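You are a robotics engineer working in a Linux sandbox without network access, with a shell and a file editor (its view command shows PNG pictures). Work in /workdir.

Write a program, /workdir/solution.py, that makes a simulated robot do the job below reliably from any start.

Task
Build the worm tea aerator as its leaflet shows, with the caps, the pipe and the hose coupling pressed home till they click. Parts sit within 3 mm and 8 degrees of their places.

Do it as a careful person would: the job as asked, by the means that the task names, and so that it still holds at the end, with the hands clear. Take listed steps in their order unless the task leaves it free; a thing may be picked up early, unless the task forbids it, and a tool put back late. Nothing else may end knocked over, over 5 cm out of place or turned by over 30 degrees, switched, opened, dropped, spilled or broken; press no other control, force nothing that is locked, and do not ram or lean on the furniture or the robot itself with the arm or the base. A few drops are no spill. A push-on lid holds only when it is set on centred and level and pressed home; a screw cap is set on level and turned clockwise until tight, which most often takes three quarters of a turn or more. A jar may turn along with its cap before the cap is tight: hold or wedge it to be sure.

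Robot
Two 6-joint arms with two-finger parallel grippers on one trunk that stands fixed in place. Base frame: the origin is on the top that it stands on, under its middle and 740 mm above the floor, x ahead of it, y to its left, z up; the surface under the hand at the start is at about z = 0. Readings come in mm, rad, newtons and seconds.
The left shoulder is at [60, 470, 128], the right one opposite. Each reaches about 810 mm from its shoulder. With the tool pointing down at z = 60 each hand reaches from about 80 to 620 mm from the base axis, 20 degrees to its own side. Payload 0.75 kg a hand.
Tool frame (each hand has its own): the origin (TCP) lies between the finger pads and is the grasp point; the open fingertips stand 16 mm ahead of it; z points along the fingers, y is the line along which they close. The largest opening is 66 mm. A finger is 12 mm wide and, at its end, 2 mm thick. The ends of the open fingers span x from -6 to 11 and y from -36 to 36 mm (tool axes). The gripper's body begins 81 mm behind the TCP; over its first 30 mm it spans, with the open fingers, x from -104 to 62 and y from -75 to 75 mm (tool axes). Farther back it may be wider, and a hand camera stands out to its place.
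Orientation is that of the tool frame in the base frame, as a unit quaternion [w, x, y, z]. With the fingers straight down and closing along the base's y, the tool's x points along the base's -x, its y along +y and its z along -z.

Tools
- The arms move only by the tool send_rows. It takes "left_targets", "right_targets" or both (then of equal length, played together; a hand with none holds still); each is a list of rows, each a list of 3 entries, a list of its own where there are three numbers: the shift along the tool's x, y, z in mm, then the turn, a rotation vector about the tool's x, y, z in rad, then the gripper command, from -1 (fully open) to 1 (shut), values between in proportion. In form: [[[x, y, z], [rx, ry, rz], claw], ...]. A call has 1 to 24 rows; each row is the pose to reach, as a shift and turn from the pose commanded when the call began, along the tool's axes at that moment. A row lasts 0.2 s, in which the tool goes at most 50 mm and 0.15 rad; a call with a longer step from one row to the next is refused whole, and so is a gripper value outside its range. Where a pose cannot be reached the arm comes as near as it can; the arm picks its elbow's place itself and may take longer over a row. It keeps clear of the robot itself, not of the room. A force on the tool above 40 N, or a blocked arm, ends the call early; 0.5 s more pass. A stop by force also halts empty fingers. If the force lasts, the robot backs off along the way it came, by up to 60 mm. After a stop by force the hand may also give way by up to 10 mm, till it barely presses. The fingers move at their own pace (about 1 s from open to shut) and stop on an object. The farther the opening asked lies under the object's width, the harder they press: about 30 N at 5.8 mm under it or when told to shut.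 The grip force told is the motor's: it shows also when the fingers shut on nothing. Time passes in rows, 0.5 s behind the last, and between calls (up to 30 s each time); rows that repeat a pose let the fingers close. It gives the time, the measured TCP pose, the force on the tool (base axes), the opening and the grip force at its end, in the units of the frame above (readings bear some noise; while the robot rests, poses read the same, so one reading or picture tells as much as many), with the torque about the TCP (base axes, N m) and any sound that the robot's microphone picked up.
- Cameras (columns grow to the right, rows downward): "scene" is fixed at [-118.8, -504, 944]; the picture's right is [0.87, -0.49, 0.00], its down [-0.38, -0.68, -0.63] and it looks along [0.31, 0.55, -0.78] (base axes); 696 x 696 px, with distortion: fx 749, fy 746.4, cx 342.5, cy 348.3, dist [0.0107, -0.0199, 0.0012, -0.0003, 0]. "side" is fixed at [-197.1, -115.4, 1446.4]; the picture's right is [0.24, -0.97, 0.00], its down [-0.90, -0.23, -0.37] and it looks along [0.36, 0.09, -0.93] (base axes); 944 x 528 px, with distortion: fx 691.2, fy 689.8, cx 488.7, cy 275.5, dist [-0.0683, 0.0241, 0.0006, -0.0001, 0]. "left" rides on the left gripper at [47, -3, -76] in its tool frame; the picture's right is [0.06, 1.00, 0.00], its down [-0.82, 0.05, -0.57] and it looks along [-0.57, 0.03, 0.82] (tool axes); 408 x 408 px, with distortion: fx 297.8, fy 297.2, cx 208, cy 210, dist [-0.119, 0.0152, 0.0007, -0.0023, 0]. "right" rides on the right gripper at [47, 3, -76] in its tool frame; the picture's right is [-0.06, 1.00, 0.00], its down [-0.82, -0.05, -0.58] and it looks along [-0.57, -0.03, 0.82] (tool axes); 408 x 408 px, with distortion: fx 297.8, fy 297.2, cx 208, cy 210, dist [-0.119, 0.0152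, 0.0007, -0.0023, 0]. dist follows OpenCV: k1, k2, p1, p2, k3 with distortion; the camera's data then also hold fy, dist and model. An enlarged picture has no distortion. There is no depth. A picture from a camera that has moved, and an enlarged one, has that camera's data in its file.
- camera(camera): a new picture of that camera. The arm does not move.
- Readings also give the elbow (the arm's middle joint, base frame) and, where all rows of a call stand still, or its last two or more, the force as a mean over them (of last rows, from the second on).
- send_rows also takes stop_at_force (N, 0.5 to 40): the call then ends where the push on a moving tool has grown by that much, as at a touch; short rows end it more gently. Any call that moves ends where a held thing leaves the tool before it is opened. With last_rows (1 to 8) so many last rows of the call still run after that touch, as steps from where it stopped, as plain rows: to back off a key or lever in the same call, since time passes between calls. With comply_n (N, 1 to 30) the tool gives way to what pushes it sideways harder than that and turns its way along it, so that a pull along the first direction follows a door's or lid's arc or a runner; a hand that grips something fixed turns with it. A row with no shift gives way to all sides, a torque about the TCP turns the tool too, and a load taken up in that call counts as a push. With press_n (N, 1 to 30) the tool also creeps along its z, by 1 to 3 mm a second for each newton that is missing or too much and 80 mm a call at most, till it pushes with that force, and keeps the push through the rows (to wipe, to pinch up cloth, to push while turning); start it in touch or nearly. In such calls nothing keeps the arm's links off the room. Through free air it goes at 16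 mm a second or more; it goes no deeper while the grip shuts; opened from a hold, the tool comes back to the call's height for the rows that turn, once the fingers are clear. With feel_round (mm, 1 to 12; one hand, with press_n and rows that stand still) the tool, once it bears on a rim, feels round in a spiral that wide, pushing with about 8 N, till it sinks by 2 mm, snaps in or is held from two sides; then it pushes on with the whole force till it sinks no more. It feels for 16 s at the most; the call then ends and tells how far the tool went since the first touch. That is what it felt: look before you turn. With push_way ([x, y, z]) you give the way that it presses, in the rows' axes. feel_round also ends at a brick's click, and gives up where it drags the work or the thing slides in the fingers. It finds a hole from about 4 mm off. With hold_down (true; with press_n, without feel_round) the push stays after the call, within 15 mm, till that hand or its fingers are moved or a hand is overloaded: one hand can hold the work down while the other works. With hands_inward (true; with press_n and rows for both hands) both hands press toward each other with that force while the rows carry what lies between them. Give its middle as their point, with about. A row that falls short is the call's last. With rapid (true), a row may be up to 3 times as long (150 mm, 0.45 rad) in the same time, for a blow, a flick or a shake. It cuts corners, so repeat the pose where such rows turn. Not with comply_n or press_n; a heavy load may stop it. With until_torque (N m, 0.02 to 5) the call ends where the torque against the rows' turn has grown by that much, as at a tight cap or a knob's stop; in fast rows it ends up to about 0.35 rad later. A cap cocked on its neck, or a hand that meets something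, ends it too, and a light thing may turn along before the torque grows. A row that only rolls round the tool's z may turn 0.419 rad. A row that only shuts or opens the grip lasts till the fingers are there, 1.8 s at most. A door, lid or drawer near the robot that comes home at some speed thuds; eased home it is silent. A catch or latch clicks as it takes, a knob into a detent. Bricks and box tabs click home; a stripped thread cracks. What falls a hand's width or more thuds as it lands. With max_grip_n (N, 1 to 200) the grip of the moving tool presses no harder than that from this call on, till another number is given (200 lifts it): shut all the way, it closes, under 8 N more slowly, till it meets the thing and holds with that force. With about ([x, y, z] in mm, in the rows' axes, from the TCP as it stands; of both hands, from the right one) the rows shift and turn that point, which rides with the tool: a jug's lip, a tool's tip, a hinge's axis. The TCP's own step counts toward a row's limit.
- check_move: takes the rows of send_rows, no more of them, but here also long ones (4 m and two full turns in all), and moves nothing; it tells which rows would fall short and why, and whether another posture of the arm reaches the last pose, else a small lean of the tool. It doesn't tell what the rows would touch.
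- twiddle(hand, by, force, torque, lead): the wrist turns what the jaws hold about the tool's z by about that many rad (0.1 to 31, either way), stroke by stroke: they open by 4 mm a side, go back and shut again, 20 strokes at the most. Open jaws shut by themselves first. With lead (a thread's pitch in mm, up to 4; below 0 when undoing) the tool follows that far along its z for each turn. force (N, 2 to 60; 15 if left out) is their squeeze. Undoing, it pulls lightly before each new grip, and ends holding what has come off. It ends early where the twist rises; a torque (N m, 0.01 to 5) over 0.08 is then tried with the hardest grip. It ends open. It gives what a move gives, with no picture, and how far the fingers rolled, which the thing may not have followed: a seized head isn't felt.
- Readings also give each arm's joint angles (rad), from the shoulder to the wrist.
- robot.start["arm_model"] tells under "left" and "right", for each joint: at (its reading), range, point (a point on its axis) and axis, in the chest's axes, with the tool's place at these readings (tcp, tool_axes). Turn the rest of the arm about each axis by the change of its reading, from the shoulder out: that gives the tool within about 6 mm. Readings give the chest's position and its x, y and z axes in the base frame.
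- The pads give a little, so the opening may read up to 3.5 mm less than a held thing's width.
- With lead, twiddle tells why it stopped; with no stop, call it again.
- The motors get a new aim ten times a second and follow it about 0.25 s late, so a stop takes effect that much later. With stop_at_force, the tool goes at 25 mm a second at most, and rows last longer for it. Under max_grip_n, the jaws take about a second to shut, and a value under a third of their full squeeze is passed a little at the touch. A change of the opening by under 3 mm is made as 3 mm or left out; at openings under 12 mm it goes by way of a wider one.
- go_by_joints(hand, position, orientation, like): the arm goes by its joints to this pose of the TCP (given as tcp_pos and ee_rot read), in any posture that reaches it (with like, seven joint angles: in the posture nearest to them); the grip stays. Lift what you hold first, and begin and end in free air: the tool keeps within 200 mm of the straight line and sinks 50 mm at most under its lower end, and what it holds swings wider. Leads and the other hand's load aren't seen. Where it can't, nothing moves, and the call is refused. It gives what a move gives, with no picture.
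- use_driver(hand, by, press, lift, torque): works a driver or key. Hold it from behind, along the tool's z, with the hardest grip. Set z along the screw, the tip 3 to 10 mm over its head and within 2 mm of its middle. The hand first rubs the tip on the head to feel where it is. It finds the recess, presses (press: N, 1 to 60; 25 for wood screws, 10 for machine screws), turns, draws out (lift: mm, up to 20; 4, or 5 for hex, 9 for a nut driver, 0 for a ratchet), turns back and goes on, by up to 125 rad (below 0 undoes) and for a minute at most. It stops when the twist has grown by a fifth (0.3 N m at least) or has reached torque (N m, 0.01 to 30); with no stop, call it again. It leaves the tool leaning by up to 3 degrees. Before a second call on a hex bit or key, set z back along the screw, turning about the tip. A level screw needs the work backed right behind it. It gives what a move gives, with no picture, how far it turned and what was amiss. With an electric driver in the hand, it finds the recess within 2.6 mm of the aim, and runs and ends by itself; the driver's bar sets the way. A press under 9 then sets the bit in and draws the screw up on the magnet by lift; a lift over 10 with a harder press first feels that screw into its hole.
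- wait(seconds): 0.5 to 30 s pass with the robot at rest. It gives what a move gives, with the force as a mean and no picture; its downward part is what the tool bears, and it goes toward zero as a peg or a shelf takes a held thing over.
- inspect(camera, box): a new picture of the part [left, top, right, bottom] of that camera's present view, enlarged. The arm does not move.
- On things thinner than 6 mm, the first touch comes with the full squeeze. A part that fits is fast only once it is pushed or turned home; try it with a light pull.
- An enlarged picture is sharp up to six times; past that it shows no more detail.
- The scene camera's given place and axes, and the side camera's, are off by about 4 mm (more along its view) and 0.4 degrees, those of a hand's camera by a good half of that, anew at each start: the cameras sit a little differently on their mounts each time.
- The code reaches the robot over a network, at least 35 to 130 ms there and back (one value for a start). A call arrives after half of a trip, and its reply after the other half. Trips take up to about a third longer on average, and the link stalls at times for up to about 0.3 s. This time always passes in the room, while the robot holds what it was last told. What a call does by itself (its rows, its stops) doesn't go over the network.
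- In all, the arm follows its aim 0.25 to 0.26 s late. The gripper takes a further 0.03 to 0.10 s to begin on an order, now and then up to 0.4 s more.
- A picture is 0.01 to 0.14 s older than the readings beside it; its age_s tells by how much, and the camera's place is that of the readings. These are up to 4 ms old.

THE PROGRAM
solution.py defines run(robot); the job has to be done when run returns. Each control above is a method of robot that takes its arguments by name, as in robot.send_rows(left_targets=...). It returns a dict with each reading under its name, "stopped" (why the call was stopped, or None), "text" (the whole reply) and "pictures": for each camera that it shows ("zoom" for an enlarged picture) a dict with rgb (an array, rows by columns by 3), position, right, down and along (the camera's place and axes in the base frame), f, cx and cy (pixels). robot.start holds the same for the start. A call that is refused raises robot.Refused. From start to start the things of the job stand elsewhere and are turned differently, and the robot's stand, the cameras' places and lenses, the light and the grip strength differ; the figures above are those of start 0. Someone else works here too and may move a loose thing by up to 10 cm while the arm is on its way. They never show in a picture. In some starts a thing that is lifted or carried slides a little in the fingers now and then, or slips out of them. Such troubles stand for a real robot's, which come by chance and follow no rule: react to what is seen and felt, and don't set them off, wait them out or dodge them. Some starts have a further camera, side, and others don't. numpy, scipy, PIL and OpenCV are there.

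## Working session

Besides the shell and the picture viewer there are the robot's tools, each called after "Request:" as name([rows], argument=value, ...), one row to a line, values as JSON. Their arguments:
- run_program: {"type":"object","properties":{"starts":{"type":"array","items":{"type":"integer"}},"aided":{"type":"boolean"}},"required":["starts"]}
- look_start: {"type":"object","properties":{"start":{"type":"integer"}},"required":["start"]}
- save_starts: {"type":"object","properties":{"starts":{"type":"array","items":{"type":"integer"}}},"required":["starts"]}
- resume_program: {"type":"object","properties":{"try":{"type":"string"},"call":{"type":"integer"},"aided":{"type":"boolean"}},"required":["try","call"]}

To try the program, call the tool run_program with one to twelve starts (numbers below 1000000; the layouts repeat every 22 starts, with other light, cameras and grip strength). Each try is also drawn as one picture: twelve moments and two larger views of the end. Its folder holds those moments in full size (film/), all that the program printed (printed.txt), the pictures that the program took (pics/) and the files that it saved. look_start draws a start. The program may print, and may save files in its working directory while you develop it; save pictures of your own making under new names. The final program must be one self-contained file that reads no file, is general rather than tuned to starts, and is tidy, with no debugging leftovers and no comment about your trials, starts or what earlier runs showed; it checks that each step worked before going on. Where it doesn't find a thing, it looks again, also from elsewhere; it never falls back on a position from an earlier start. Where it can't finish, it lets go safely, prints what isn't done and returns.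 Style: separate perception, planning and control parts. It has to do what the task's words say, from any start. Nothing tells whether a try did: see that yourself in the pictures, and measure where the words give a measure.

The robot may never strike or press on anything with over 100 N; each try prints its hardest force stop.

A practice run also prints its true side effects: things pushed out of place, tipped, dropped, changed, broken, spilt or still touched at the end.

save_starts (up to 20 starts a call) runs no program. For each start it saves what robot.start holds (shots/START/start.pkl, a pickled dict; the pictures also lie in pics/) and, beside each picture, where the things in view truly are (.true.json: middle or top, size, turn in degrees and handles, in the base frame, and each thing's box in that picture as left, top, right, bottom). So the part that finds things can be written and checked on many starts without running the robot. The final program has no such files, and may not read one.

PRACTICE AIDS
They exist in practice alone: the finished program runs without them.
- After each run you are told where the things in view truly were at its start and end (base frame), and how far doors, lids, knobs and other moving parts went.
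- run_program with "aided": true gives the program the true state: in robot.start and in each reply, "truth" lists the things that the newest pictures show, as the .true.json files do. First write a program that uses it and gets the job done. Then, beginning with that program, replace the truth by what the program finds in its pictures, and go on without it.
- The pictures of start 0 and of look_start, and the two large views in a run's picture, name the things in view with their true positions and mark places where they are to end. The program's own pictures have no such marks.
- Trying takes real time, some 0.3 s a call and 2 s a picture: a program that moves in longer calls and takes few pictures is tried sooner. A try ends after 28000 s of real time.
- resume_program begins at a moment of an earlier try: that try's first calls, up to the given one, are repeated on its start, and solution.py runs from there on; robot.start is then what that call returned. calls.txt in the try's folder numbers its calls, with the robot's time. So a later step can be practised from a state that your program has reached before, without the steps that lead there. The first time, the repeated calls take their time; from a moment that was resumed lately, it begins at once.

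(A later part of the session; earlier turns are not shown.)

```bash
cd /workdir && cat src/d_parts.py src/e_gripper.py src/f_arm.py
```

```text
from c_fit import *  # DEV

# ======================================================================================
# The kit: each part's frame has its origin in the middle and z up as it is built in
# ======================================================================================


def ring(inner, outer, height):
    return [(inner, 0), (outer, 0), (outer, height), (inner, height)]


class Kind:
    """A kind of part. `band` is the stretch of its side that the fingers may hold: radius, lowest, best and highest z."""

    def __init__(self, name, paint, profile, band, either_way=False, squeeze=4.5, lean=25):
        profile = np.array(profile, float)
        self.name, self.paint, self.either_way = name, paint, either_way
        self.squeeze, self.lean = squeeze, lean * DEG
        self.radius, self.half = profile[:, 0].max(), profile[:, 1].max() / 2
        self.profile = profile - [0, self.half]
        self.shape = Shape((0, 0, paint, self.profile))
        self.width = 2.0 * band[0]
        self.grip_low, self.grip_best, self.grip_high = np.array(band[1:]) - self.half
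        self.size = math.hypot(self.radius, self.half)
        self.mouth = -UP * self.half
        self.balls = np.array([(*((self.radius - 2) * level(k * math.pi / 4) + UP * z), 2.5) for k in range(8)
                               for z in np.linspace(2 - self.half, self.half - 2, int(self.half / 9) + 2)])

    def corners(self, frame, spare=0.0):
        """Points around both ends of the part."""
        return carry(frame, [(self.radius + spare) * level(k * math.pi / 3) + UP * end * (self.half + spare)
                             for k in range(6) for end in (-1, 1)])

    def depth(self, axis):
        """How far the part reaches below its middle when its z points along the axis."""
        return np.max(self.profile[:, 0] * math.hypot(axis[0], axis[1]) - self.profile[:, 1] * axis[2])


GASKET = Kind('gasket', 'black', ring(5.6, 16, 12), (16, 0, 6, 12), either_way=True, squeeze=3.8)
STONE = Kind('stone', 'blue', ring(5.55, 14.5, 45), (14.5, 0, 27, 45), either_way=True)
CAP = Kind('cap', 'orange', [(0, 10), (5.35, 10), (5.35, 0), (12, 0), (12, 14), (9, 17), (0, 17)],
           (12, 0, 7.5, 14), squeeze=10)
PIPE = Kind('pipe', 'white', [(0, 0), (6.5, 0), (8, 2.5), (8, 162.5), (6.5, 165), (0, 165)],
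            (8, 40, 100, 160), either_way=True, squeeze=10, lean=10)
COLLAR = Kind('collar', 'red', ring(8.7, 15, 22), (15, 0, 12, 22), either_way=True)
BASKET = Kind('basket', 'steel', [(8.6, 0), (27.9, 0), (27.9, 3.5), (27.1, 6), (27.1, 68), (28, 70.5), (28, 80),
                                  (24.3, 80), (24.3, 4), (11.55, 4), (11.55, 76), (8.6, 76)], (27.1, 8, 32, 66))
LID = Kind('lid', 'green', [(8.7, 0), (28.5, 0), (28.5, 5), (15, 5), (15, 20), (8.7, 20)], (15, 5, 13, 20))
COUPLING = Kind('coupling', 'brass', [(0, 14), (8.35, 14), (8.35, 0), (13, 0), (13, 20), (4.6, 23), (4.6, 26.5),
                                      (6.05, 26.5), (4.6, 31.5), (6.05, 31.5), (4.6, 36.5), (6.05, 36.5), (4.6, 43), (0, 43)],
                (13, 0, 10, 20), squeeze=10)

DECK_RADIUS, DECK, POST_TOP, SOCKET_TOP, PIPE_TOP = 98.0, 26.5, 93.5, 44.5, 191.5
POSTS = [70.7 * level(k * math.pi / 2) for k in range(4)]


class Seat:
    """A part's place on the base: the height of its underside there, and where it first meets its post or socket.

    Parts that click have a `thumb`: the gap of the fingertips that press on them, and the height at which they bear."""

    def __init__(self, kind, place, bottom, entry, thumb=None):
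        self.kind, self.thumb, self.travel = kind, thumb, entry - bottom
        self.clicks = thumb is not None
        self.frame = pose(None, place + UP * (bottom + kind.half))
        self.top = bottom + 2 * kind.half

    def solid(self):
        return (*self.frame[:2, 3], self.kind.paint, self.kind.profile + [0, self.frame[2, 3]])


STEPS = [[Seat(GASKET, post, DECK, POST_TOP) for post in POSTS],
         [Seat(STONE, post, DECK + 12, POST_TOP) for post in POSTS],
         [Seat(CAP, post, DECK + 57, POST_TOP, thumb=(5, 17)) for post in POSTS],
         [Seat(PIPE, 0 * UP, DECK, SOCKET_TOP, thumb=(0, 165))],
         [Seat(COLLAR, 0 * UP, SOCKET_TOP, PIPE_TOP)],
         [Seat(BASKET, 0 * UP, SOCKET_TOP + 22, PIPE_TOP)],
         [Seat(LID, 0 * UP, SOCKET_TOP + 102, PIPE_TOP)],
         [Seat(COUPLING, 0 * UP, PIPE_TOP - 14, PIPE_TOP, thumb=(17, 21))]]


def base_shape(built):
    """The socket, what shows of the posts, and the parts on their seats."""
    solids = [(0, 0, 'grey', np.array(ring(8.35, 16, SOCKET_TOP - DECK)) + [0, DECK])]
    for x, y, _ in POSTS:
        foot = max([DECK] + [seat.top for seat in built if np.allclose(seat.frame[:2, 3], (x, y))])
        if foot < POST_TOP:
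            solids.append((x, y, 'brass', [(0, foot), (5, foot), (5, POST_TOP - 2.75), (3.5, POST_TOP), (0, POST_TOP)]))
    return Shape(*solids, *[seat.solid() for seat in built])
from d_parts import *  # DEV

WIDE_OPEN = 66.0


class FingerEdges:
    """The fingers' outline as their camera sees it, in the tool frame; fits like a Shape."""
    paints = ['black']
    lines = (((6, 0, 15.5), (-1.7, 0, 15.6), (0, -1, 0), 6),
             ((-2.5, 0.2, 13.5), (-20, 5.1, -35), (0, -1, 0), 40),
             ((8.4, 3.0, 14), (15.25, 17.5, -20), (0.8, 0.4, 0.4), 25))

    def __init__(self, gap):
        found = []
        for start, end, normal, count in self.lines:
            points = np.linspace(start, end, count + 2)[1:-1] + EY * gap / 2
            half = np.c_[points, np.tile(np.r_[unit(np.subtract(end, start)), normal], (count, 1))]
            found += [half, half * np.tile([1, -1, 1], 3)]
        self.found = np.concatenate(found)

    def edges(self, eye, spacing):
        count = len(self.found)
        return self.found[:, :3], self.found[:, 3:6], self.found[:, 6:], np.ones(count, bool), np.zeros(count, int)


def cover_fingers(view, tool, gap):
    """Mark the pixels that the camera's own fingers hide."""
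    blade = [(6, 0, 15.7), (-1.7, 0, 15.7), (8, 2.2, 16), (-1.7, 2.2, 16), (-26, 6.8, -52), (21, 29, -45), (25, 3, -47)]
    knuckle = [(x, t, z) for x, z in ((10, -47), (26, -46), (32, -54), (32, -64), (0, -70)) for t in (2.5, 30)]
    mask = np.zeros((view.height, view.width), np.uint8)
    for piece, side in itertools.product((blade, knuckle), (1, -1)):
        corners = carry(tool, (np.array(piece) + EY * gap / 2) * [1, side, 1])
        local = view.local(corners)
        hull = corners[cv2.convexHull((local[:, :2] / local[:, 2:]).astype(np.float32), returnPoints=False)[:, 0]]
        border = np.concatenate([np.linspace(a, b, 12) for a, b in zip(hull, np.roll(hull, -1, 0))])
        cv2.fillPoly(mask, [view.pixels(border).round().astype(np.int32)], 1)
    margin = 2 * int(1.5 + 0.35 * view.scale(tool[:3, 3])) + 1
    view.covered = cv2.dilate(mask, np.ones((margin, margin), np.uint8)).astype(np.float32)


def finger_balls():
    """Balls (x, y, z, radius) that fill one finger, y counted from its inner face."""
    balls = []
    for z in (15, 12.5, 9.5, 6, 2, -3, -9, -16, -24, -33, -43, -55, -68):
        back = 16 - z
        radius = min(1.1 + 0.17 * back, 13)
        low, high = max(-2.7 - 0.36 * back, -27) + radius, min(6.8 + 0.33 * back, 32) - radius
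        balls += [(x, radius + 0.05 * back, z, radius) for x in np.linspace(low, high, 4)]
    return np.array(balls)


FINGER_BALLS = finger_balls()
BODY_BALLS = np.array(
    [(x, y, -95, 15) for x in (-12, 12) for y in np.linspace(-62, 62, 8)]                   # rail
    + [(53, 0, -84, 13), (35, 0, -92, 10)]                                                  # camera in use
    + [(x, y, z, 15) for x, z in ((-92, -107), (-72, -115), (-94, -118), (-50, -122)) for y in (-10, 10)]
    + [(0, 0, z, 37) for z in (-130, -160, -195)], float)


def hand_balls(gap):
    finger = FINGER_BALLS + [0, gap / 2, 0, 0]
    return np.r_[finger, finger * [1, -1, 1, 1], BODY_BALLS]


class Block:
    """An obstacle: a box, or with two half sizes a cylinder along the frame's z; `margin` is kept from it."""

    def __init__(self, frame, half, margin=0.0):
        self.back, self.half, self.margin = inverse(frame), np.array(half, float), margin
        self.middle, self.size = frame[:3, 3], norm(half) + margin

    def distance(self, points):
        local = np.abs(carry(self.back, points))
        if len(self.half) == 2:
            local = np.stack([np.hypot(local[..., 0], local[..., 1]), local[..., 2]], -1)
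        beyond = local - self.half
        return norm(np.maximum(beyond, 0), axis=-1) + np.minimum(beyond.max(-1), 0) - self.margin


def column(x, y, radius, top, margin=0.0, foot=0.0):
    return Block(pose(None, (x, y, (foot + top) / 2)), (radius, (top - foot) / 2), margin)


def clearance(points, radii, blocks, enough=25.0):
    """Least room around each set of balls (the last axis but one), counted up to `enough`."""
    least = np.full(points.shape[:-1], enough)
    low, high = points.reshape(-1, 3).min(0), points.reshape(-1, 3).max(0)
    for block in blocks:
        reach = block.size + radii + enough
        if norm(np.clip(block.middle, low, high) - block.middle) < reach.max():
            near = ((points - block.middle) ** 2).sum(-1) < reach ** 2
            room = block.distance(points[near]) - np.broadcast_to(radii, near.shape)[near]
            least[near] = np.minimum(least[near], room)
    return least.min(-1)


def placed(frames, balls):
    """Centres of the balls for each of several frames."""
    frames = np.asarray(frames)
    return np.einsum('nij,mj->nmi', frames[:, :3, :3], balls[:, :3]) + frames[:, None, :3, 3]
from e_gripper import *  # DEV
from devtrace import *  # DEV

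# ======================================================================================
# Control: one arm
# ======================================================================================

WRIST_FLEX = 0.5 * DEG                                          # for each N m
STIFFNESS = np.array([60.0, 240.0, 310.0, 15.0, 100.0, 15.0])    # of the joints' servos, N m a radian


def claw_for(gap):
    return float(np.clip(1 - 2 * gap / WIDE_OPEN, -1, 1))


class Trouble(Exception):
    """A step did not go as planned; the scene has to be looked at anew."""


class Bump(Trouble):
    """The hand has met something."""


class Slip(Trouble):
    """The part has left the fingers."""


class Missing(Trouble):
    """A part is not at the place where it was."""

    def __init__(self, message, place):
        super().__init__(message)
        self.place = place


class Lost(Trouble):
    """The base is not where it was."""


class Arm:
    """One arm: its readings corrected by calibration, moves that allow for joint friction, and its camera."""

    def __init__(self, robot, side):
        self.robot, self.side = robot, side
        self.kinematics = Kinematics(robot.start['arm_model'][side], np.array(robot.start['chest position']))
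        self.errors = np.zeros(9)            # joint zero offsets, then the flex of shoulder, elbow and wrist
        self.told_mounts, self.greys = [], []
        self.mount_error = np.eye(4)
        self.lag_trim = np.zeros((2, 6))
        self.claw = -1.0
        self.take(robot.start)
        self.commanded = self.read_tool
        self.spare_view = View(robot.start['pictures'][side])
        self.note_mount(self.spare_view)
        self.heard = ''

    # ---- state

    def take(self, reply):
        w, x, y, z = reply[self.side + '_ee_rot']
        self.read_tool = pose(Rotation.from_quat([x, y, z, w]).as_matrix(), reply[self.side + '_tcp_pos'])
        self.joint_readings = [float(angle) for angle in reply[self.side + '_joint angles']]
        self.read_q = self.angles_of(self.read_tool, self.kinematics.from_readings(self.joint_readings))
        self.gap = reply[self.side + '_finger_gap']
        self.squeeze = abs(reply[self.side + '_gripper_force'])
        self.force = np.array(reply[self.side + '_wrist_force'])

    def angles_of(self, tool, q):
        """Joint angles near q that give this tool pose."""
        scale = np.array([1, 1, 1, 100, 100, 100])
        for _ in range(2):
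            now, points, axes = self.kinematics.chain(q)
            slopes = np.c_[np.cross(axes, now[:3, 3] - points), axes].T * scale[:, None]
            q = q + np.linalg.solve(slopes.T @ slopes + 100 * np.eye(6), slopes.T @ (difference(tool, now) * scale))
        return q

    def loads(self, q):
        """Gravity's torque on each joint in N m, from rough link masses."""
        tool, points, axes = self.kinematics.chain(q)
        centres = np.array([points[1] + 0.7 * (points[2] - points[1]), points[2] + 0.4 * (points[3] - points[2]),
                            points[2] + 0.85 * (points[3] - points[2]), *carry(tool, [(0, 0, -155), (-22, 0, -100)])])
        weights = np.triu(np.ones((6, 5)), -1) * [0.8, 0.8, 0.32, 0.4, 0.6] * 9.81e-3
        return (np.cross(axes, weights @ centres - points * weights.sum(1, keepdims=True)) @ -UP)

    def correction(self, q, errors=None):
        """True joint angles less read ones."""
        errors = self.errors if errors is None else errors
        flex = np.r_[0, errors[6:8], np.full(3, WRIST_FLEX + errors[8])]
        return errors[:6] + flex * self.loads(q)

    @property
    def q(self):
        return self.read_q + self.correction(self.read_q)

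    @property
    def tool(self):
        return self.kinematics.tool(self.q)

    def holds(self, width):
        return abs(self.gap - width + 1) < 3.2 and self.squeeze > 3

    # ---- camera

    def note_mount(self, view):
        self.told_mounts.append(difference(inverse(self.read_tool) @ view.told, np.eye(4)))
        self.told_mount = nudged(np.eye(4), np.median(self.told_mounts, axis=0))

    @property
    def mount(self):
        return self.mount_error @ self.told_mount

    def camera_pose(self, read_q, errors=None):
        return self.kinematics.tool(read_q + self.correction(read_q, errors)) @ self.mount

    def look(self, at=None):
        """A picture from the hand; with `at`, enlarged to hold these points."""
        box = None if at is None else self.zoom_box(at)
        if box is None:
            reply = self.robot.camera(camera=self.side)
            picture = reply['pictures'][self.side]
            if len(self.greys) < 8:
                self.greys.append(usual_grey(picture['rgb']))
        else:
            reply = self.robot.inspect(camera=self.side, box=box)
            picture = reply['pictures']['zoom']
        view = View(picture, np.median(self.greys, axis=0))
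        if len(self.told_mounts) < 25:
            self.note_mount(view)
        view.arm, view.gap = self, self.gap
        view.read_q = self.angles_of(view.told @ inverse(self.told_mount), self.read_q)
        self.place_view(view)
        trace_view(view, reply)  # DEV
        return view

    def place_view(self, view):
        view.frame = self.camera_pose(view.read_q)
        view.tool = view.frame @ inverse(self.mount)
        cover_fingers(view, view.tool, view.gap)
        return view

    def lens(self, tool=None):
        """The camera as it would stand with the tool at this pose."""
        self.spare_view.frame = (self.tool if tool is None else tool) @ self.mount
        return self.spare_view

    def zoom_box(self, points):
        lens = self.lens()
        px = np.clip(lens.pixels(points), 0, [lens.width, lens.height])
        size = max(np.ptp(px, axis=0).max() + 16, lens.width / 6)
        if size > 0.85 * min(lens.width, lens.height):
            return None
        corner = np.clip((px.min(0) + px.max(0) - size) / 2, 0, [lens.width - size, lens.height - size])
        return [int(c) for c in (*corner, *(corner + size))]

    # ---- motion

    def lags(self, q):
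        """How far the command leads each joint while it moves up (first row) or down."""
        load = self.loads(q)
        both = np.array([[0.12, 0.12, -0.07, 0.13, 0.12, 0.2], [-0.12, -0.22, -0.85, -0.15, -0.25, -0.2]])
        both[:, 1] += -0.12 * load[1] + np.array([0.065, -0.065]) * abs(load[1])
        both[:, 2] += np.array([-0.03, -0.12]) * (load[2] - 4.7)
        both[:, 3] -= 0.35 * load[3]
        return both * DEG + self.lag_trim

    def aim(self, q, going):
        """The pose to command for the true joint angles q; `going` is each joint's direction, from -1 to 1."""
        up, down = self.lags(q)
        return self.kinematics.tool(q - self.correction(q) + (up + down) / 2 + going * (up - down) / 2)

    def call(self, name, **arguments):
        try:
            reply = getattr(self.robot, name)(**arguments)
        except self.robot.Refused as refusal:
            raise Trouble(f'{name} refused: {refusal}')
        self.take(reply)
        self.heard += reply['text']
        trace(self, name, reply)  # DEV
        if 'out of reach' in reply['text']:
            self.commanded = self.read_tool
            raise Bump('the arm fell short')
        if reply['stopped']:
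            self.commanded = self.read_tool
            raise (Bump if 'force' in reply['stopped'] or 'block' in reply['stopped'] else Slip)(reply['stopped'])
        return reply

    def send(self, aims, **options):
        """Play commanded poses as rows, adding rows where a step would be too long."""
        rows, last = [], self.commanded
        for aim in aims:
            step = difference(aim, last)
            count = int(max(norm(step[:3]) / 48, norm(step[3:]) / 0.145)) + 1
            rows += [nudged(last, step * (k + 1) / count) for k in range(count)]
            last = aim
        while rows:
            back = inverse(self.commanded)
            count = len(rows) if len(rows) <= 24 else min(24, len(rows) - 6)
            moves = [back @ row for row in rows[:count]]
            targets = [[move[:3, 3].tolist(), turn_vector(move).tolist(), self.claw] for move in moves]
            self.call('send_rows', **{self.side + '_targets': targets}, **options)
            self.commanded, rows = rows[count - 1], rows[count:]
            LOG['calls'][-1]['commanded'] = self.commanded  # DEV

    def pin(self):
        """Command the present pose outright, so that rows count from a known pose again."""
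        goal = self.aim(self.q, np.zeros(6))
        x, y, z, w = Rotation.from_matrix(goal[:3, :3]).as_quat().tolist()
        self.call('go_by_joints', hand=self.side, position=goal[:3, 3].tolist(), orientation=[w, x, y, z],
                  like=self.joint_readings)
        self.commanded = goal

    def rise(self, height):
        """Straight up from wherever a stop has left the hand."""
        self.send([shifted(self.commanded, UP * min(h, height)) for h in np.arange(8, height + 24, 8)])
        self.pin()

    def follow(self, path, pace=30.0, pause=0, free=True):
        """Pass through true joint angles at `pace` mm a row, then ease the motors into their dead band.

        In `free` air, what each joint then lacks is its lag in this posture, and is allowed for from then on."""
        aims, start, last, going = [], self.q, self.q, np.zeros(6)
        for q in path:
            step = difference(self.kinematics.tool(q), self.kinematics.tool(last))
            count = int(max(norm(step[:3]), np.abs(q - last).max() * 330, norm(step[3:]) * 280) / pace) + 1
            going = np.clip(going + (q - last) / (0.04 * DEG), -1, 1)
            aims += [self.aim(last + (q - last) * min((k + 1) / count, 1), going) for k in range(count + pause)]
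            last = q
        self.send(aims + aims[-1:] * (3 - pause) + [self.aim(last, going * 0.3)])
        trace_move(self, start, last, going, free)  # DEV
        if free:
            lack = np.clip(last - self.q, -0.5 * DEG, 0.5 * DEG)
            self.lag_trim += 0.4 * lack * np.array([going > 0.9, going < -0.9])
            self.lag_trim = np.clip(self.lag_trim, -0.8 * DEG, 0.8 * DEG)

    def straight(self, tool, spacing=12.0):
        """Joint angles along the straight way to a tool pose."""
        start = self.tool
        step = difference(tool, start)
        count = int(max(norm(step[:3]), 150 * norm(step[3:])) / spacing) + 1
        path = [self.q]
        for k in range(count):
            q = self.kinematics.posture(nudged(start, step * (k + 1) / count), margin=0.02, spare=1.0, bent=0.1)
            if q is None or np.abs(q - path[-1]).max() > 1.0:
                raise Trouble('the straight way leaves the reach')
            path.append(q)
        return path[1:]

    def line(self, tool, pace=13.0, free=True):
        self.follow(self.straight(tool, min(pace * 0.95, 12.0)), pace, free=free)

    def settle(self, tool, point, tolerance, pace=13.0):
        """Bring a point that rides on the tool to its place: within `tolerance` sideways, thrice that in height."""
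        for _ in range(5):
            miss = (carry(self.tool, point) - carry(tool, point)) / [1, 1, 3]
            if norm(miss) < tolerance and norm(difference(self.tool, tool)[3:]) < 0.015:
                return
            self.line(tool, pace)

    def yielding(self, q, point, force):
        """How far the joints give way when the tool's point pushes with a force."""
        tool, points, axes = self.kinematics.chain(q)
        return np.cross(axes, carry(tool, point) - points) @ force / 1000 / STIFFNESS

    def push(self, q, point, forces):
        """Press with one force after another, a row each, at the posture q."""
        self.send([self.aim(q + self.yielding(q, point, force), np.zeros(6)) for force in forces])

    def set_gap(self, gap):
        self.claw = claw_for(gap)
        self.send([self.commanded])
```

```bash
cd /workdir && cat src/h_route.py src/j_spot.py src/k_scene.py
```

```text
from g_calibrate import *  # DEV

# ======================================================================================
# Planning: ways through free air
# ======================================================================================


def link_balls(kinematics, q):
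    """Centres of balls along the upper arm and the forearm."""
    points = kinematics.chain(q)[1]
    return np.r_[np.linspace(points[1], points[2], 7)[3:], np.linspace(points[2], points[3], 8)[1:]]


LINK_RADII = np.array([35, 35, 38, 45, 40, 35, 35, 35, 38, 38, 38], float)


def room_along(arm, postures, balls, blocks):
    """Room around the arm and the balls that ride on its tool, for each posture."""
    hand = placed([arm.kinematics.tool(q) for q in postures], balls)
    links = np.array([link_balls(arm.kinematics, q) for q in postures])
    return np.minimum(clearance(hand, balls[:, 3], blocks), clearance(links, LINK_RADII, blocks))


def sweep(arm, a, b):
    """About how far the hand travels between two postures."""
    reach = norm((arm.kinematics.tool(a)[:3, 3] + arm.kinematics.tool(b)[:3, 3]) / 2 - arm.kinematics.shoulder)
    return norm((b - a) * [reach + 40, reach, 420, 220, 220, 130])


def route(arm, goal, balls, blocks, margin=14.0):
    """Postures to pass on a clear way to the goal, lowest way first; None if there is no such way."""
    start, kinematics = arm.q, arm.kinematics
    ends = room_along(arm, [start, goal], balls, blocks)
    known = {}

    def clear(a, b):
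        key = a.tobytes() + b.tobytes()
        if key not in known:
            postures = np.linspace(a, b, int(sweep(arm, a, b) / 14) + 2)
            needed = [min(margin, ends[0] - 1.5 + 0.1 * sweep(arm, start, q), ends[1] - 1.5 + 0.1 * sweep(arm, q, goal))
                      for q in postures]
            known[key] = np.all(room_along(arm, postures, balls, blocks) >= needed)
        return known[key]

    heights = sorted(itertools.product((0, 35, 70, 120, 180, 260), repeat=2), key=sum)
    for detour in (False, True):
        for first, second in heights:
            way = [start, kinematics.raised(start, first) if first else start,
                   kinematics.raised(goal, second) if second else goal, goal]
            if detour:
                middle = (way[1] + way[2]) / 2
                way.insert(2, np.r_[middle[0], -0.6, 1.7, middle[3:]])
            legs = [(a, b) for a, b in zip(way, way[1:]) if a is not b]
            if all(clear(a, b) for a, b in sorted(legs, key=lambda leg: sweep(arm, *leg))):
                return [b for _, b in legs]
    return None


def viewing_pose(arm, point, distance, heading, lean, off_axis=0.0):
    """Tool pose from which the camera sees the point, `off_axis` toward the picture's free upper half."""
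    axes = tool_axes(heading, lean)
    sight = arm.mount[:3, :3] @ [0, -math.sin(off_axis), math.cos(off_axis)]
    return pose(axes, point - axes @ (arm.mount[:3, 3] + distance * sight))


def bearing(arm, point):
    way = np.asarray(point)[:2] - arm.kinematics.shoulder[:2]
    return math.atan2(way[1], way[0])


def polar(arm, reach, degrees, height, lean):
    """A tool pose given by its reach and bearing from the arm's shoulder, mirrored for the right arm."""
    heading = degrees * DEG * np.sign(arm.kinematics.shoulder[1])
    return pose(tool_axes(heading, lean * DEG), arm.kinematics.shoulder * [1, 1, 0] + reach * level(heading) + UP * height)


def parked(arm):
    return polar(arm, 220, 0, 270, -10)
from i_furniture import *  # DEV

# ======================================================================================
# Perception: finding a part in a picture
# ======================================================================================


def resting_axes(kind):
    """Ways in which a part may have come to rest: upright, propped up, lying and upside down."""
    propped = [unit(UP + 0.4 * level(k * math.pi / 3)) for k in range(6)]
    lying = [level(k * math.pi / 8) for k in range(8)]
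    axes = [UP] + propped + lying
    return axes if kind.either_way else axes + [-axis for axis in axes]


def colour_layer(view, kind):
    if kind is COUPLING:
        return cv2.morphologyEx(view.paint('brass'), cv2.MORPH_CLOSE, np.ones((9, 9), np.uint8))
    if kind is GASKET:
        return view.paint('rubber')
    return view.paint('mesh' if kind is BASKET else kind.paint)


def coarse(view, kind, scale):
    """The view at a size that suits the search for this kind."""
    return view.reduced((1.1 if kind is BASKET else 2.2) / scale)


def filled(mask):
    contours = cv2.findContours(mask.astype(np.uint8), cv2.RETR_EXTERNAL, cv2.CHAIN_APPROX_SIMPLE)[0]
    return cv2.drawContours(np.zeros(mask.shape, np.uint8), contours, -1, 1, -1)


class Patch:
    """The pixels of a kind's colour around one place, holes filled, and those that nothing hides."""

    def __init__(self, view, kind, pixel, radius, hidden):
        self.view, self.kind = view, kind
        near = cv2.circle(np.zeros(hidden.shape, np.uint8), (int(pixel[0]), int(pixel[1])), int(radius), 1, -1)
        self.open = near & ~hidden
        self.mask = filled(self.open & (colour_layer(view, kind) > 0.45)) & self.open
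        count, labels, stats, middles = cv2.connectedComponentsWithStats(self.mask)
        self.middle = np.array(pixel, float)
        if count > 1:
            best = 1 + np.argmax(stats[1:, 4] / (1 + (norm(middles[1:] - pixel, axis=1) / radius * 3) ** 2))
            self.mask, self.middle = (labels == best).astype(np.uint8), middles[best]

    def outline(self, frame):
        return silhouette(self.view, self.kind.shape, frame) & self.open

    def overlap(self, frame):
        outline = self.outline(frame)
        return cv2.countNonZero(outline & self.mask) / max(cv2.countNonZero(outline | self.mask), 1)

    def guess(self, axis, ground):
        """The part with this axis, resting at the given height, laid over the patch."""
        z, pixel = ground + self.kind.depth(axis), self.middle
        for _ in range(2):
            frame = axis_pose(self.view.at_height(pixel, z)[0], axis)
            moments = cv2.moments(self.outline(frame), True)
            if moments['m00']:
                pixel = pixel + self.middle - np.array([moments['m10'], moments['m01']]) / moments['m00']
        return axis_pose(self.view.at_height(pixel, z)[0], axis)


def refine(view, kind, frame, others, slack=4.0, tilt=0.3):
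    """Fit a part from a guess that may be `slack` mm off."""
    first = float(np.clip(slack * view.scale(frame[:3, 3]), 4, 24))
    spans = [span for span in (first, 0.7 * first, 0.45 * first, 0.25 * first) if span > 3.2] + [3, 2]
    belief = (frame, firmness([2 * slack, 2 * slack, slack], tilt))
    return Fit([view], kind.shape, frame, spans, belief, others)


def polish(view, kind, fit, others, reach=6.0, loyalty=0.0):
    """The basket's rings lie so close that a fit may rest on the wrong ones: try shifted fits, at `loyalty` a mm."""
    start = fit.frame
    for _ in range(2 if kind is BASKET else 0):
        fits = [refine(view, kind, frame, others, 1.5, 0.1) for frame in alignments(view, kind.shape, fit.frame, reach, others)]
        fit = max([fit] + fits, key=lambda fit: fit.score - loyalty * norm(fit.frame[:3, 3] - start[:3, 3]))
    return fit


def identify(view, patch, ground, others, known=None, thorough=False):
    """The pose that best explains a patch of the (coarse) view: its fit, with `overlap` and `merit` added."""
    kind = patch.kind

    def judged(guess, likely):
        fit = refine(patch.view, kind, guess, others)
        if view is not patch.view:
            fit = refine(view, kind, fit.frame, others, slack=1.2, tilt=0.1)
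        if kind is BASKET and likely:
            fits = [polish(view, kind, start, others) for start in (fit, refine(view, kind, guess, others, 1.5, 0.03))]
            fit = max(fits, key=lambda fit: fit.score)
        fit.overlap = patch.overlap(fit.frame)
        afloat = max(abs(fit.frame[2, 3] - kind.depth(fit.frame[:3, 2]) - ground) - 9, 0)
        fit.merit = fit.score + 0.5 * fit.overlap - 0.02 * afloat
        return fit

    fits = [] if known is None else [judged(known, True)]
    if fits and fits[0].score > 0.75 and fits[0].overlap > 0.8 and not thorough:
        return fits[0]
    guesses = [patch.guess(axis, ground) for axis in resting_axes(kind)]
    overlaps = np.array([patch.overlap(guess) + 0.1 * (abs(guess[2, 2]) > 0.99) for guess in guesses])
    if overlaps.max() < 0.5 and not fits:
        return None
    tried = []
    for index in np.argsort(-overlaps):
        if len(tried) < (10 if thorough else 6) and all(guesses[index][:3, 2] @ axis < 0.97 for axis in tried):
            fits.append(judged(guesses[index], index == 0))
            tried.append(guesses[index][:3, 2])
    most = max(fit.count for fit in fits) + 1
    best = max(fits, key=lambda fit: fit.merit - fit.score + (fit.support - 0.35 * fit.count) / most)
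    return max(best, judged(best.frame, True), key=lambda fit: fit.merit) if kind is BASKET else best


def seeds(view, kind, free, scale):
    """Pixels amid patches of the kind's colour that are about as large as the part, the best first."""
    size = kind.radius * scale
    mask = filled(free & (colour_layer(view, kind) > 0.45))
    width = cv2.distanceTransform(cv2.copyMakeBorder(mask, 1, 1, 1, 1, cv2.BORDER_CONSTANT), cv2.DIST_L2, 3)[1:-1, 1:-1]
    least = 0.5 * min(kind.radius, kind.half + 4) * scale
    wide = cv2.dilate((width > 1.9 * size).astype(np.uint8), np.ones((int(5 * size) | 1,) * 2, np.uint8))
    width, found = cv2.GaussianBlur(width * (1 - wide), (0, 0), 1.5), []
    while width.max() > least and len(found) < 8:
        row, column = np.unravel_index(np.argmax(width), width.shape)
        found.append(np.array([column, row]))
        cv2.circle(width, (int(column), int(row)), int(1.3 * size), 0, -1)
    return found
from j_spot import *  # DEV

# ======================================================================================
# Perception: all that is known of the bench
# ======================================================================================

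SEARCH_ORDER = (BASKET, STONE, COUPLING, COLLAR, LID, CAP, GASKET)      # tall parts hide low ones
LEAST_MERIT = {BASKET: 0.85}
POT = Shape((0, 0, 'orange', [(0, 0), (28, 0), (38, 60), (0, 60)]))
ARM_FOOT = ((0, 106, 55), (0.9, 109, 45), (-0.9, 109, 45), (math.pi / 2, 100, 40))      # an octagon, as four boxes
ROBOT_BODY = [column(0, 0, 55, 700, margin=6)] + [column(60, y, 78, 150, margin=6) for y in (-470, 470)] + [
    Block(pose(turn(UP * heading), (60, y, 42)), (length, width, 43), margin=4)
    for y in (-470, 470) for heading, length, width in ARM_FOOT]


def footprint(view, shape, frame):
    return cv2.dilate(silhouette(view, shape, frame), np.ones((5, 5), np.uint8)) > 0


def resized(mask, view):
    return cv2.resize(mask.astype(np.uint8), (view.width, view.height), interpolation=cv2.INTER_NEAREST) > 0


class Part:
    def __init__(self, kind, frame, sharpness=0.0):
        self.kind, self.sharpness = kind, sharpness
        self.frame = self.last_seen = frame
        self.sightings, self.failures = [], 0

    @property
    def frame(self):
        return self._frame

    @frame.setter
    def frame(self, frame):
        axis = frame[:3, 2]
        self._frame = axis_pose(frame[:3, 3], -axis if self.kind.either_way and axis[2] < 0 else axis)

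    @property
    def middle(self):
        return self.frame[:3, 3]

    @property
    def axis(self):
        return self.frame[:3, 2]

    def blocks(self):
        if self.kind is LID:
            return [Block(self.frame @ pose(None, -7.5 * UP), (LID.radius, 2.5)), Block(self.frame, (LID.width / 2, LID.half))]
        return [Block(self.frame, (self.kind.radius, self.kind.half))]


class Scene:
    def __init__(self):
        self.base = None
        self.boards, self.leaflets, self.pots = [], [], []
        self.loose = []
        self.built, self.base_shape = [], base_shape([])

    def set_built(self, seat, filled=True):
        self.built = [other for other in self.built if other is not seat] + [seat] * filled
        self.base_shape = base_shape(self.built)

    def parts(self, kind):
        return [part for part in self.loose if part.kind is kind]

    def forget(self, part):
        self.loose = [other for other in self.loose if other is not part]

    def furnish(self, views):
        self.boards, self.leaflets, self.pots = find_boards(views), find_leaflets(views), find_pots(views)

    def floors(self):
        """What parts can rest on, as obstacles."""
        return ([Block(pose(None, -100 * UP), (2000, 2000, 100)), column(*self.base[:2, 3], DECK_RADIUS, DECK)]
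                + [board.slab() for board in self.boards])

    def things(self, without=None):
        """All other obstacles."""
        found = ROBOT_BODY + [leaflet_block(leaflet) for leaflet in self.leaflets] + [column(*pot[:2], 44, 70) for pot in self.pots]
        for shape, frame in self.assembly() + [(board.pegs, board.frame) for board in self.boards]:
            found += columns(shape, frame)
        for part in self.loose:
            if part is not without:
                found += part.blocks()
        return found

    def resting(self, part):
        """The part's pose put right by what it must rest on: level if nearly so, and touching table, board or deck."""
        axis = part.axis
        if abs(axis[2]) > math.cos(6 * DEG):
            axis = UP * np.sign(axis[2])
        elif abs(axis[2]) < math.sin(4 * DEG):
            axis = unit(axis * [1, 1, 0])
        lowest = part.middle[2] - part.kind.depth(axis)
        floors = [DECK] if self.ground(part.middle) == DECK else (
            [BOARD_TOP] * any(board.covers(part.middle, 4) for board in self.boards)
            + [0.0] * (not any(board.covers(part.middle, -part.kind.size) for board in self.boards)))
        rise = min((floor - lowest for floor in floors), key=abs)
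        return axis_pose(part.middle + UP * np.clip(rise, -4, 12), axis)

    def ground(self, point):
        """Height of what lies under a point; halfway on a board's edge."""
        if norm((point - self.base[:3, 3])[:2]) < DECK_RADIUS:
            return DECK
        return sum(BOARD_TOP / 2 * board.covers(point, border) for board in self.boards for border in (-12, 12))

    def on_bench(self, points):
        """Could a loose part lie at these points?"""
        x, y = points[..., 0], points[..., 1]
        free = (x > -60) & (x < 640) & (np.abs(y) < 640) & (np.hypot(x, y) > 62) & (np.hypot(x - 60, np.abs(y) - 470) > 100)
        for leaflet in self.leaflets:
            local = carry(inverse(leaflet), points)
            free &= (local[..., 0] < 12) | (np.abs(local[..., 1]) > 245)
        for pot in self.pots:
            free &= np.hypot(x - pot[0], y - pot[1]) > 42
        return free

    def assembly(self):
        """Shape and pose of the base with what is built on it."""
        return [(self.base_shape, self.base)]

    def neighbours(self, point, without=None):
        """Shapes and poses that may hide a part at the point."""
        shapes = [(part.kind.shape, part.frame) for part in self.loose
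                  if part is not without and norm((part.middle - point)[:2]) < 3 * part.kind.size + 30]
        shapes += [(board.pegs, board.frame) for board in self.boards if board.covers(point, 30)]
        return shapes + [item for item in self.assembly() if norm((item[1][:3, 3] - point)[:2]) < 150]

    def observe(self, view, kinds=SEARCH_ORDER, thorough=False):
        """Bring the loose parts of these kinds up to date with a picture; returns those that it shows."""
        grid = np.stack(np.meshgrid(np.arange(4, view.width, 8), np.arange(4, view.height, 8)), -1)
        spots = view.at_height(grid, 12.0).reshape(*grid.shape[:2], 3)
        near = self.on_bench(spots) & (norm(spots - view.eye, axis=-1) < 1.35 * view.eye[2] + 40)
        middle = spots[len(spots) // 2, spots.shape[1] // 2]
        hidden = view.covered > 0.5
        for shape, frame in self.assembly() + [(POT, pose(None, pot)) for pot in self.pots]:
            hidden |= footprint(view, shape, frame)
        seen = []
        for kind in SEARCH_ORDER:
            small = coarse(view, kind, view.scale(middle))
            if kind in kinds:
                for pixel in seeds(small, kind, resized(near, small) & ~resized(hidden, small), small.scale(middle)):
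                    part = self.spot(view, small, kind, pixel, resized(hidden, small), seen, thorough)
                    if part:
                        seen.append(part)
                        hidden |= footprint(view, kind.shape, part.last_seen)
            for part in [part for part in self.parts(kind) if part not in seen]:
                if self.is_gone(small, part, resized(hidden, small)):
                    self.forget(part)
                else:
                    hidden |= footprint(view, kind.shape, part.frame)
        return seen

    def spot(self, view, small, kind, pixel, hidden, seen, thorough):
        """The part, known or new, at a pixel of the coarse view; or None."""
        if hidden[pixel[1], pixel[0]]:
            return None
        point = small.at_height(pixel, 5 + kind.half)[0]
        same = [part for part in self.parts(kind) if part not in seen]
        known = min(same, key=lambda part: norm(part.middle - point), default=None)
        if known and norm((known.middle - point)[:2]) > kind.size + 6:
            known = None
        patch = Patch(small, kind, pixel, (2 if kind is COUPLING else 1.6) * kind.size * small.scale(point), hidden)
        fit = identify(view, patch, self.ground(point), self.neighbours(point, known), known and known.frame, thorough)
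        if not fit:
            return None
        whole = silhouette(small, kind.shape, fit.frame)
        shown = (whole & ~hidden).sum() / max(whole.sum(), 1) * view.shows(kind.corners(fit.frame)).mean()
        mark(view, kind.name, fit.frame, fit.score, fit.overlap, fit.merit, shown)  # DEV
        if fit.merit < LEAST_MERIT.get(kind, 0.9) or shown < 0.6 or not self.on_bench(fit.frame[:3, 3]):
            return None
        sharpness = view.scale(point) ** 0.5 * shown ** 2 * fit.merit ** 2
        part = known or Part(kind, fit.frame)
        if sharpness > 0.8 * part.sharpness or norm(part.middle - fit.frame[:3, 3]) > 12:
            part.frame, part.sharpness = fit.frame, sharpness
        part.last_seen = fit.frame
        part.sightings.append(Sighting(view, fit))
        if not known:
            self.loose.append(part)
        return part

    def is_gone(self, view, part, hidden):
        """Does the picture show the part's place bare?"""
        whole = silhouette(view, part.kind.shape, part.frame) > 0
        shown = whole & ~hidden
        if not view.shows(part.middle, 12) or shown.sum() <= 0.6 * whole.sum():
            return False
        return colour_layer(view, part.kind)[shown].mean() < 0.15

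    def follow(self, view, part, slack=4.0):
        """Is the part still where it was, to `slack` mm? Its pose is then taken from this picture."""
        others = self.neighbours(part.middle, part)
        fit = refine(view, part.kind, part.frame, others, 1.5 if part.kind is BASKET else slack, tilt=0.08)
        fit = polish(view, part.kind, fit, others, slack, loyalty=0.015)
        mark(view, part.kind.name, fit.frame, fit.score, fit.count)  # DEV
        note('   follow', fit.score, fit.outline_score, fit.count, fit.frame[:3, 3] - part.middle)  # DEV
        if max(fit.score, fit.outline_score - 0.05) < 0.45 or fit.count < 25:
            return False
        part.frame, part.sharpness = fit.frame, view.scale(part.middle) ** 0.5 * 1.5
        return True

    def refit_base(self, view, without=None, doubt=6.0):
        """The base's pose as this picture has it; it is expected within about `doubt` mm of where it was."""
        shape = base_shape([seat for seat in self.built if seat is not without]) if without else self.base_shape
        first = float(np.clip(5 * view.scale(self.base[:3, 3] + UP * 70), 5, 20))
        belief = (self.base, firmness([doubt, doubt, 1.5], [0.006, 0.006, 0.008]))
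        fit = Fit([view], shape, self.base, (first, first, 0.7 * first, 0.45 * first, 3, 2, 2), belief)
        mark(view, 'base', fit.frame, fit.score, fit.count, shape)  # DEV
        note('   base', fit.score, fit.count, difference(fit.frame, self.base) * [1, 1, 1, 57, 57, 57])  # DEV
        if fit.score < 0.45 or fit.count < 20:
            raise Lost('the base is not where it was')
        self.base = levelled(fit.frame)
        return fit.frame

    def find_base(self, view):
        """Search a wide picture for the base, which may have been moved. Returns whether it shows."""
        fits = [fit_base(view, self.base_shape, self.base), search_base(view, self.base_shape)]
        fit = max(filter(None, fits), key=lambda fit: fit.score, default=None)
        if fit:
            options = [fit.frame @ pose(turn(UP * k * math.pi / 2)) for k in range(4)]
            scores = [Fit([view], self.base_shape, frame, (2,)).score - 0.03 * norm(difference(frame, self.base)[3:])
                      for frame in options]
            self.base = levelled(options[int(np.argmax(scores))])
        return fit is not None

    def find_pipe(self, views):
        """Look for the pipe in its holder."""
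        for board in self.boards:
            if board.pegs is LARGE_PEGS and not self.parts(PIPE):
                frame = pose(None, carry(board.frame, HOLDER + UP * (BOARD_TOP + PIPE.half)))
                fit = Fit(views, PIPE.shape, frame, (6, 4, 3, 2), (frame, firmness([4, 4, 1], 0.03)),
                          self.neighbours(frame[:3, 3]))
                note('   pipe', fit.score, fit.count, difference(fit.frame, frame) * [1, 1, 1, 57, 57, 57])  # DEV
                if fit.score > 0.25 or fit.count < 30:
                    self.loose.append(Part(PIPE, fit.frame))

    def calibrate(self, arms, base_sightings):
        """Correct the arms' readings by the base and by the parts, which stand on known heights."""
        parts = [part for part in self.loose if part.sightings]
        marks = [(self.base, [30, 30, 0.1, 0.001, 0.001, 0.3], base_sightings)]
        for part in parts:
            ground = self.ground(part.middle)
            if abs(part.axis[2]) > math.cos(8 * DEG) and ground in (0, BOARD_TOP):
                marks.append((pose(None, [*part.middle[:2], ground + part.kind.half]), [30, 30, 0.3, 0, 0, 0], part.sightings))
            else:
                marks.append((pose(None, part.middle), [30, 30, 8, 0, 0, 0], part.sightings))
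        base, *frames = calibrate(arms, marks)
        self.base = levelled(base)
        for part, frame in zip(parts, frames):
            part.frame = axis_pose(frame[:3, 3], part.axis)
```

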